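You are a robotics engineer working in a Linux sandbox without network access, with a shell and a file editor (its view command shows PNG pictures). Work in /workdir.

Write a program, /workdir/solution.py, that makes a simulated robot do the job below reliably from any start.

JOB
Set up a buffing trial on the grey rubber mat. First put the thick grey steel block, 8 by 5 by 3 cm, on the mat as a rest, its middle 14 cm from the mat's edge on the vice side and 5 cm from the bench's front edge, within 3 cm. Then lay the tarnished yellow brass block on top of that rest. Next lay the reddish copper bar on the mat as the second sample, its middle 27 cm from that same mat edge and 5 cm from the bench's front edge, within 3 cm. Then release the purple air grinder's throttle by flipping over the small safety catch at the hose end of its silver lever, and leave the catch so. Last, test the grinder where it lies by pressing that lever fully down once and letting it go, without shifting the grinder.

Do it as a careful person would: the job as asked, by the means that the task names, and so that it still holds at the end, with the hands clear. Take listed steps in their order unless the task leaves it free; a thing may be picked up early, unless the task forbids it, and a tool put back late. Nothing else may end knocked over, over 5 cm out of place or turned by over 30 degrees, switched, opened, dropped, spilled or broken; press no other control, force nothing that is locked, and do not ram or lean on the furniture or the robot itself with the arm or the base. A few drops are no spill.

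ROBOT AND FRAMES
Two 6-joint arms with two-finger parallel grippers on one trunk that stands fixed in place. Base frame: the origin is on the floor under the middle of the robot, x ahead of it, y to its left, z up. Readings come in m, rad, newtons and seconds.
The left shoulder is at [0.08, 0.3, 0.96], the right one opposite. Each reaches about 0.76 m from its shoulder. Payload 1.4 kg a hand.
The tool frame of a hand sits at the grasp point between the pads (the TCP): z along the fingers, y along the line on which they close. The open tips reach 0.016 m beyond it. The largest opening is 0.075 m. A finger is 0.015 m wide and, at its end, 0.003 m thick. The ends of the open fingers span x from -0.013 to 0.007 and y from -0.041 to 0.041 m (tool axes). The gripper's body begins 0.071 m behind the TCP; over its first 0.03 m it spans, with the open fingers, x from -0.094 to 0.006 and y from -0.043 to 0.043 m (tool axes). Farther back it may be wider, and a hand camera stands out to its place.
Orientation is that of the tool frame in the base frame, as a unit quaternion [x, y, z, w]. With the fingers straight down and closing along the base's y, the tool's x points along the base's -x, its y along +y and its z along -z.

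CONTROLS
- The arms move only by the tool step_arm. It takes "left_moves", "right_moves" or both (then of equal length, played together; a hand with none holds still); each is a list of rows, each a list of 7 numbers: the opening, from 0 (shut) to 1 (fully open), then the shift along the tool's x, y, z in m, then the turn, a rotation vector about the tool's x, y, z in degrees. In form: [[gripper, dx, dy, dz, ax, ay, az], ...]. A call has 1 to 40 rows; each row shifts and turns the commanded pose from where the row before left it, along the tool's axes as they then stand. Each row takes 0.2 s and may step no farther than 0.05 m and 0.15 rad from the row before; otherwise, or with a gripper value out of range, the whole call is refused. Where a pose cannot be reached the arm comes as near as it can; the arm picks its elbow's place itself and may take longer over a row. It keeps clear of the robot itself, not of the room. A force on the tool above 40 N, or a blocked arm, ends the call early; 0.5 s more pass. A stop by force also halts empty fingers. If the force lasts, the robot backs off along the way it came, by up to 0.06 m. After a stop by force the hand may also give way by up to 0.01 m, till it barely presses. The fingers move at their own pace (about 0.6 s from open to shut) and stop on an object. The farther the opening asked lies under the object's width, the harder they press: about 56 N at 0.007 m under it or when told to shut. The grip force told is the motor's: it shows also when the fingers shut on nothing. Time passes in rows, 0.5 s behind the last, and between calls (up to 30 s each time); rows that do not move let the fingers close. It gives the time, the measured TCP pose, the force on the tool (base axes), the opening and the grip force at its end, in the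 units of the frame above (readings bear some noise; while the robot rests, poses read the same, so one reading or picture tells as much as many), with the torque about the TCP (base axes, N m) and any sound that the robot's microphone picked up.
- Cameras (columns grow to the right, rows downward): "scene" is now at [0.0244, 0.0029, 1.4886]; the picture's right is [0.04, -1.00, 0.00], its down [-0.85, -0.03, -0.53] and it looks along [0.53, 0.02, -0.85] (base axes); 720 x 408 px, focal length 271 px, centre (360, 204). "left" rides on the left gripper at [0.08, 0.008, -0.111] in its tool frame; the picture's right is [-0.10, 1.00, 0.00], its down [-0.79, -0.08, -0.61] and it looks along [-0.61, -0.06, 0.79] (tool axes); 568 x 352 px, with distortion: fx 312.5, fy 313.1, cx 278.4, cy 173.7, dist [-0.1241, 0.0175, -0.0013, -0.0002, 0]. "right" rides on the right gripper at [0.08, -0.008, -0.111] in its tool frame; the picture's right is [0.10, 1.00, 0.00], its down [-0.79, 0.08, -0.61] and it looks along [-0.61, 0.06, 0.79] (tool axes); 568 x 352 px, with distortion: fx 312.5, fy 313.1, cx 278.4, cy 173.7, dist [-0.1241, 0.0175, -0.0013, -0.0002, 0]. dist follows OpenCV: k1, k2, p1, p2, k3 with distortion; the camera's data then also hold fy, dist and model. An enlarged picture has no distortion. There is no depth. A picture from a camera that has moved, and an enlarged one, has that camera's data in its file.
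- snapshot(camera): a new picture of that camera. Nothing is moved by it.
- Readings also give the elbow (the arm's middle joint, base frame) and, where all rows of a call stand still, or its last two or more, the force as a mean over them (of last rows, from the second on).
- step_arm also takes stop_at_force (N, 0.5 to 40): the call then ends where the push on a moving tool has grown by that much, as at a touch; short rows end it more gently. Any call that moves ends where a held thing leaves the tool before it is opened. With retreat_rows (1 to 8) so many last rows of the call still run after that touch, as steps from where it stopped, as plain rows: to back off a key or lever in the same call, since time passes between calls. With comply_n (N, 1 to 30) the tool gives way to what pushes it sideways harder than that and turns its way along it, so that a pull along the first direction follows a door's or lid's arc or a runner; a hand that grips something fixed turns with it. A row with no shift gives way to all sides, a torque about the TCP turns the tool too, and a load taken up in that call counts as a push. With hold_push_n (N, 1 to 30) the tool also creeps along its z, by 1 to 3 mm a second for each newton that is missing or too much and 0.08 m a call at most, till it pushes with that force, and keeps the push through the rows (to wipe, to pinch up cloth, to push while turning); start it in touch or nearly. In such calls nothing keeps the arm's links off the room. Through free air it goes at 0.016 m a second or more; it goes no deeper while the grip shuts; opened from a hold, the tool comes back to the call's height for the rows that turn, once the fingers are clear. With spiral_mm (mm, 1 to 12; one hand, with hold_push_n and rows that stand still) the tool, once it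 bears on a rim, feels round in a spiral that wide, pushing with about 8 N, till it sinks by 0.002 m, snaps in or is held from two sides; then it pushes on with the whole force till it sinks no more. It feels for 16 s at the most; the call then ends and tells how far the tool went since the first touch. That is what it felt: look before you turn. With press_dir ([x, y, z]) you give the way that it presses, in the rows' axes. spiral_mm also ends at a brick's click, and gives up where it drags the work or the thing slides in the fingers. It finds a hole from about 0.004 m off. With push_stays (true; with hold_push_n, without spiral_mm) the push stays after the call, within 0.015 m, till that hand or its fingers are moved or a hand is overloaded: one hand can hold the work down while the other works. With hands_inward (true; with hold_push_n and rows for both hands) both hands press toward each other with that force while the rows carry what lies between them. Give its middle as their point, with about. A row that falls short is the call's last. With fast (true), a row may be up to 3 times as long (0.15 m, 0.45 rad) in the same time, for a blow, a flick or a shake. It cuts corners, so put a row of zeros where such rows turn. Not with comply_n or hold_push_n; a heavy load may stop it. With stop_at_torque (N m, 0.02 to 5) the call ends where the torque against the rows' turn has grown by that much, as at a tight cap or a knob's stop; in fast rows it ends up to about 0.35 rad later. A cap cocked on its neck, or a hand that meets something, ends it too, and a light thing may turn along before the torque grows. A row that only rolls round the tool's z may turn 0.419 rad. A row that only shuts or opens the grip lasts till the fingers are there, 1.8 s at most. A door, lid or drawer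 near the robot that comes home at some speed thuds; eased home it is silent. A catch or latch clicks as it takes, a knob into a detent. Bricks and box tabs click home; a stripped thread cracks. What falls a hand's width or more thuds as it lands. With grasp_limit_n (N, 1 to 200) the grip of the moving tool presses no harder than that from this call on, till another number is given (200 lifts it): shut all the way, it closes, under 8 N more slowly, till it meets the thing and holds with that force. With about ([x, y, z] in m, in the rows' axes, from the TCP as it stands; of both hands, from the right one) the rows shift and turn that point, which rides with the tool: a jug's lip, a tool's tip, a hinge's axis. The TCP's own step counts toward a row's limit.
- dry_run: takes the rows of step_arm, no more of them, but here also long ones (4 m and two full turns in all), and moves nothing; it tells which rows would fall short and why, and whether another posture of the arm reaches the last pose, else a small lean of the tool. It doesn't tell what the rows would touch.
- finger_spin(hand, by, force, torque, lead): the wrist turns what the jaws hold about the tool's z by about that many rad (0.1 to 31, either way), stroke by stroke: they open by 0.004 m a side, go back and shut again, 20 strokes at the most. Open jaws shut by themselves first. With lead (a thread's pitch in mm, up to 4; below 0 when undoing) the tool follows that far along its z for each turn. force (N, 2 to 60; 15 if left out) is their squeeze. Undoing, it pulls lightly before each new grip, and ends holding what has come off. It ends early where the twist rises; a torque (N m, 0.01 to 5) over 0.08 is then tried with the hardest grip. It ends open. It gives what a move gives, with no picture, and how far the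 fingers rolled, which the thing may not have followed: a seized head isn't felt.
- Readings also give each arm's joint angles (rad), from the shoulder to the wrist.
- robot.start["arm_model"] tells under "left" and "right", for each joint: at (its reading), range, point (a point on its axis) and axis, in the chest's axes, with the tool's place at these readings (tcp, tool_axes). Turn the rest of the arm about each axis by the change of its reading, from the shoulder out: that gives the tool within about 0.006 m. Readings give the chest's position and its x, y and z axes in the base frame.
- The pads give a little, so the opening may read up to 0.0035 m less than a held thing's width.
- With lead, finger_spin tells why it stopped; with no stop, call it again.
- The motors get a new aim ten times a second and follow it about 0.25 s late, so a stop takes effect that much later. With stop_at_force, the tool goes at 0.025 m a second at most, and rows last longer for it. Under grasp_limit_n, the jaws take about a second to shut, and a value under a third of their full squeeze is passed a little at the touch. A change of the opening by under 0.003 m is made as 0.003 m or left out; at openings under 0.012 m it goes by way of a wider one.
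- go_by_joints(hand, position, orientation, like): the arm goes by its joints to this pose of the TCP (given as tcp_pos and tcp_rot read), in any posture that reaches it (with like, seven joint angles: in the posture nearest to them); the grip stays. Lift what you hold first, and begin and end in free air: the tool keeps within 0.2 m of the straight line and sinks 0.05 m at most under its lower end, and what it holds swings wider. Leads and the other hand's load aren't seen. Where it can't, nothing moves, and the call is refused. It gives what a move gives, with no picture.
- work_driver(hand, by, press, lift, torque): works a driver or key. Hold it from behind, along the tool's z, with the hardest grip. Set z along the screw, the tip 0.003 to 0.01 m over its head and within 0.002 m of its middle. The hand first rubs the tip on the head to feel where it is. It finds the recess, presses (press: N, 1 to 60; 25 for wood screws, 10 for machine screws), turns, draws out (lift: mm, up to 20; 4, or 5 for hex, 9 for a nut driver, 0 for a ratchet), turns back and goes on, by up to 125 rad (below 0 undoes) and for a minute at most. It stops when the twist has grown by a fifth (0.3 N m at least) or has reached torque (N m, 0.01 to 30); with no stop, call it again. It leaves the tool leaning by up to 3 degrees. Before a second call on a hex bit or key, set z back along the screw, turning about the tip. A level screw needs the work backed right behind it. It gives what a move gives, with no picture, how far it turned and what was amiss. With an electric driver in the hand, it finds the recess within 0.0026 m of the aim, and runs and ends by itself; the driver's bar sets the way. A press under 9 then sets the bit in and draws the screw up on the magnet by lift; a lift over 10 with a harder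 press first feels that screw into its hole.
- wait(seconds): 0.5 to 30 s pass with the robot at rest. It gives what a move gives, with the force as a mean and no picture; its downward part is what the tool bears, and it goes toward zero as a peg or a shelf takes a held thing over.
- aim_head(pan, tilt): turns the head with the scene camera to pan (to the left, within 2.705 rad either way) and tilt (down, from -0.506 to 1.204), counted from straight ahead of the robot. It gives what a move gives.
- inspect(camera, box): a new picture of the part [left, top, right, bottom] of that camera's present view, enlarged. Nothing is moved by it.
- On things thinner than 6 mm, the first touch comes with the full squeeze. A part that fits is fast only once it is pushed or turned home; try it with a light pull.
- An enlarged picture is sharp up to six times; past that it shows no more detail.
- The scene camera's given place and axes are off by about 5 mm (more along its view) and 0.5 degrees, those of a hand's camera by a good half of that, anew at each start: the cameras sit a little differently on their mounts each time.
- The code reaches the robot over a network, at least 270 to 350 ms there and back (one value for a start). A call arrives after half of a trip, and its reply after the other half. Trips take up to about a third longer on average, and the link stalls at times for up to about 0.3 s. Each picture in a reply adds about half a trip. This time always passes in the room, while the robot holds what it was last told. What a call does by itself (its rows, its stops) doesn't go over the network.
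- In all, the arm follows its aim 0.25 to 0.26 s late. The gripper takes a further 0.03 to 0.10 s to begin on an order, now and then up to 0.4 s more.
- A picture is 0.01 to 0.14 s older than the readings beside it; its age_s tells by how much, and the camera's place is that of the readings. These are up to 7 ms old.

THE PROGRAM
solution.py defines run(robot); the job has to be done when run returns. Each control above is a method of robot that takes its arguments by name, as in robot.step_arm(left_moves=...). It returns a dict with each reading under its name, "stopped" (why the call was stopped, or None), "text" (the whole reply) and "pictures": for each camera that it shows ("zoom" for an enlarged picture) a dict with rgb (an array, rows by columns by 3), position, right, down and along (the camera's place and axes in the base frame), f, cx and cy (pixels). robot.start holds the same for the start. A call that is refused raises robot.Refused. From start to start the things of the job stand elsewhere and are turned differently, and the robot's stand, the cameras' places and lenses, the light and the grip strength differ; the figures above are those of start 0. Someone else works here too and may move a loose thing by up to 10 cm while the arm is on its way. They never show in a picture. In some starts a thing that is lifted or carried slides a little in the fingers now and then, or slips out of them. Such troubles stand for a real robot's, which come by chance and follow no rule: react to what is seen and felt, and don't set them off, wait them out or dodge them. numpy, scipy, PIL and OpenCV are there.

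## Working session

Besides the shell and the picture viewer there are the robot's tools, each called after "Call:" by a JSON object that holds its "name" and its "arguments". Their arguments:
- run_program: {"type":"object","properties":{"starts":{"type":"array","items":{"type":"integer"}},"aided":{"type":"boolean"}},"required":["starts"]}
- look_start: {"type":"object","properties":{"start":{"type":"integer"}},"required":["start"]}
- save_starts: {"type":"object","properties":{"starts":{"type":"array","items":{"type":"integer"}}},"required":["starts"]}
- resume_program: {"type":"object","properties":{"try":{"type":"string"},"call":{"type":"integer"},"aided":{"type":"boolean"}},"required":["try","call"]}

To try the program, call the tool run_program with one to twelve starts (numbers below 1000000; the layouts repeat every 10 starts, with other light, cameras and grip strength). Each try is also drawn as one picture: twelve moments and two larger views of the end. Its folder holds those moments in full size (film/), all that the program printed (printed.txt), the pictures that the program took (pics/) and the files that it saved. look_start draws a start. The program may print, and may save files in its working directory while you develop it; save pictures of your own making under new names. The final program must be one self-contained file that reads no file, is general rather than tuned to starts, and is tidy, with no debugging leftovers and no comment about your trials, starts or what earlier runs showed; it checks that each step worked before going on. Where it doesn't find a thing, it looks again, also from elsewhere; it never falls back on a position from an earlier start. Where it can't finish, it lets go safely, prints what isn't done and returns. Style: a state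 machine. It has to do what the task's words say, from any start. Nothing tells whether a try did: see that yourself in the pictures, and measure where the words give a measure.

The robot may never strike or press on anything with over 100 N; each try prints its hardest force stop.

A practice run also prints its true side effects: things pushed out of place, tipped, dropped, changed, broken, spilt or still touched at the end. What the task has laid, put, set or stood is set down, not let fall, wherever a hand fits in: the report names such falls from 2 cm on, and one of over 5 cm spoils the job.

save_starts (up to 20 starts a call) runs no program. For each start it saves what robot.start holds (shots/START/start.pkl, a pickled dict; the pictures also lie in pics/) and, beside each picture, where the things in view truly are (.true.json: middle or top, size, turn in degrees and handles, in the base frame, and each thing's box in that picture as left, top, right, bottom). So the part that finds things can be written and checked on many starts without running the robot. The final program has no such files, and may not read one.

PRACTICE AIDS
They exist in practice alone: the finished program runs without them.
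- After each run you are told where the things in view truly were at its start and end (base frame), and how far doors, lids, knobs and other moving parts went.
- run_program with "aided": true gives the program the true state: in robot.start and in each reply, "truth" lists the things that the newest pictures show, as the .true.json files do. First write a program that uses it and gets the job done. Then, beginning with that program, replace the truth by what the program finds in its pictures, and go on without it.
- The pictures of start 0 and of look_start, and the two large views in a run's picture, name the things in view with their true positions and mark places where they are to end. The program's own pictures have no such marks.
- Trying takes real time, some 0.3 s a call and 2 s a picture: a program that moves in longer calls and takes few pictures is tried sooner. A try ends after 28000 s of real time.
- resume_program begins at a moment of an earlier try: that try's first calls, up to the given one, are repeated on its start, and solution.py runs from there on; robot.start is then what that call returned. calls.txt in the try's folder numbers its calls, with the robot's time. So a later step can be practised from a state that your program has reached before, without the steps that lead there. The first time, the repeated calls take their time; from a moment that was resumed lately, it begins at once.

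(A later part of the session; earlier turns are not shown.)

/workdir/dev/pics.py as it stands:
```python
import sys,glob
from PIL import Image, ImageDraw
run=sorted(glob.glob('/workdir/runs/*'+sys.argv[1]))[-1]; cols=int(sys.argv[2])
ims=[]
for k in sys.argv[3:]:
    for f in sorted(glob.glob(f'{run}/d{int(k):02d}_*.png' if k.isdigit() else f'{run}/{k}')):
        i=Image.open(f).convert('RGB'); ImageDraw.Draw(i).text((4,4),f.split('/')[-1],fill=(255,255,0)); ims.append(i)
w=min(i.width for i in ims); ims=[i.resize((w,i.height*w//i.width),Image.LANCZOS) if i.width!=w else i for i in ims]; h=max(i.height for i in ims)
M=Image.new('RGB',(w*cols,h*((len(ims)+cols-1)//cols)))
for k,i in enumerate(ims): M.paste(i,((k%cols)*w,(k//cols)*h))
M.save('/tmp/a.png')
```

View /workdir/runs/064_start144/film.png

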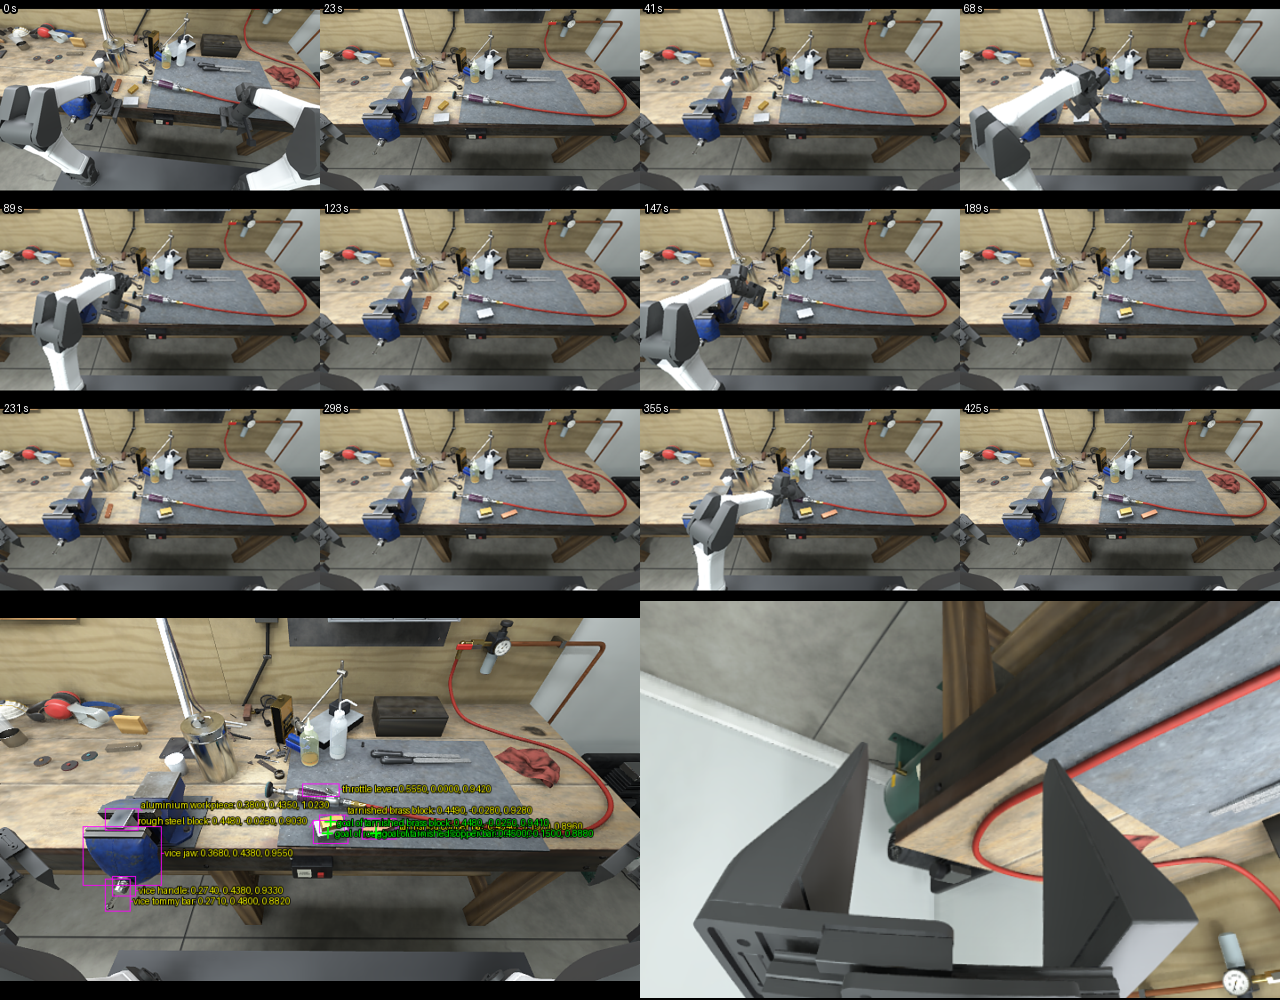

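```bash
cd /workdir && python dev/pics.py 064_start144 2 107 119 130 225 2>&1 | tail -2; ls -la solution.py
```

```text
    w=min(i.width for i in ims); ims=[i.resize((w,i.height*w//i.width),Image.LANCZOS) if i.width!=w else i for i in ims]; h=max(i.height for i in ims)
ValueError: min() iterable argument is empty
-rw-r--r-- 1 agent agent 106217 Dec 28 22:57 solution.py
```

View /tmp/a.png

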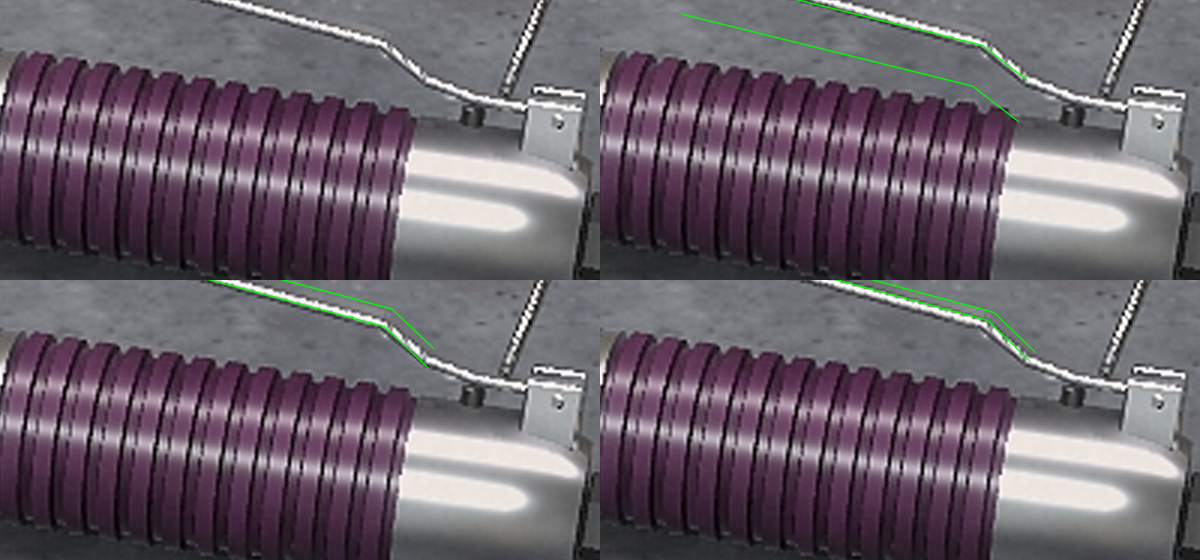

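```bash
cd /workdir && python - <<'E'
from PIL import Image
import glob
ims=[Image.open(glob.glob(f'runs/064_start144/pics/{n}_*.png')[0]).convert('RGB').resize((640,380)) for n in ('107','119','130','225')]
m=Image.new('RGB',(1280,760))
for k,i in enumerate(ims): m.paste(i,(k%2*640,k//2*380))
m.save('/tmp/b.png')
E
echo ok
```

```text
ok
```

View /tmp/b.png

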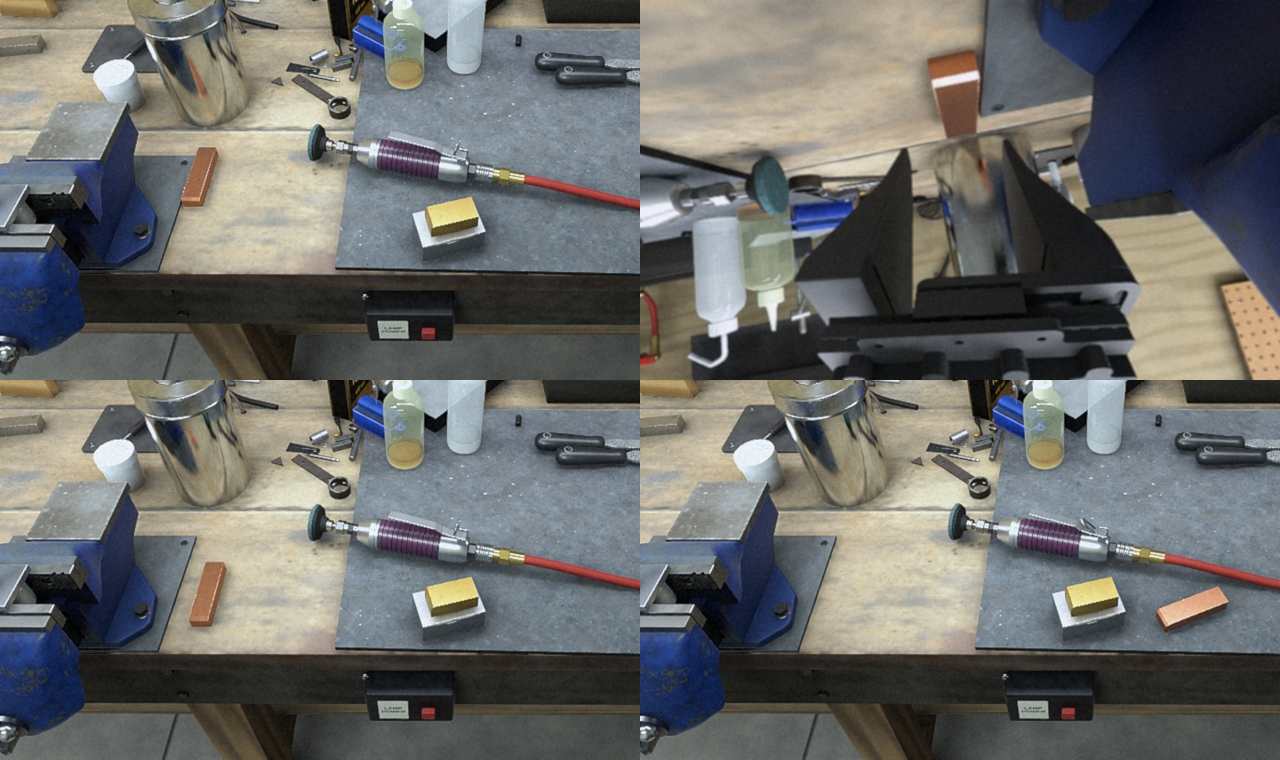

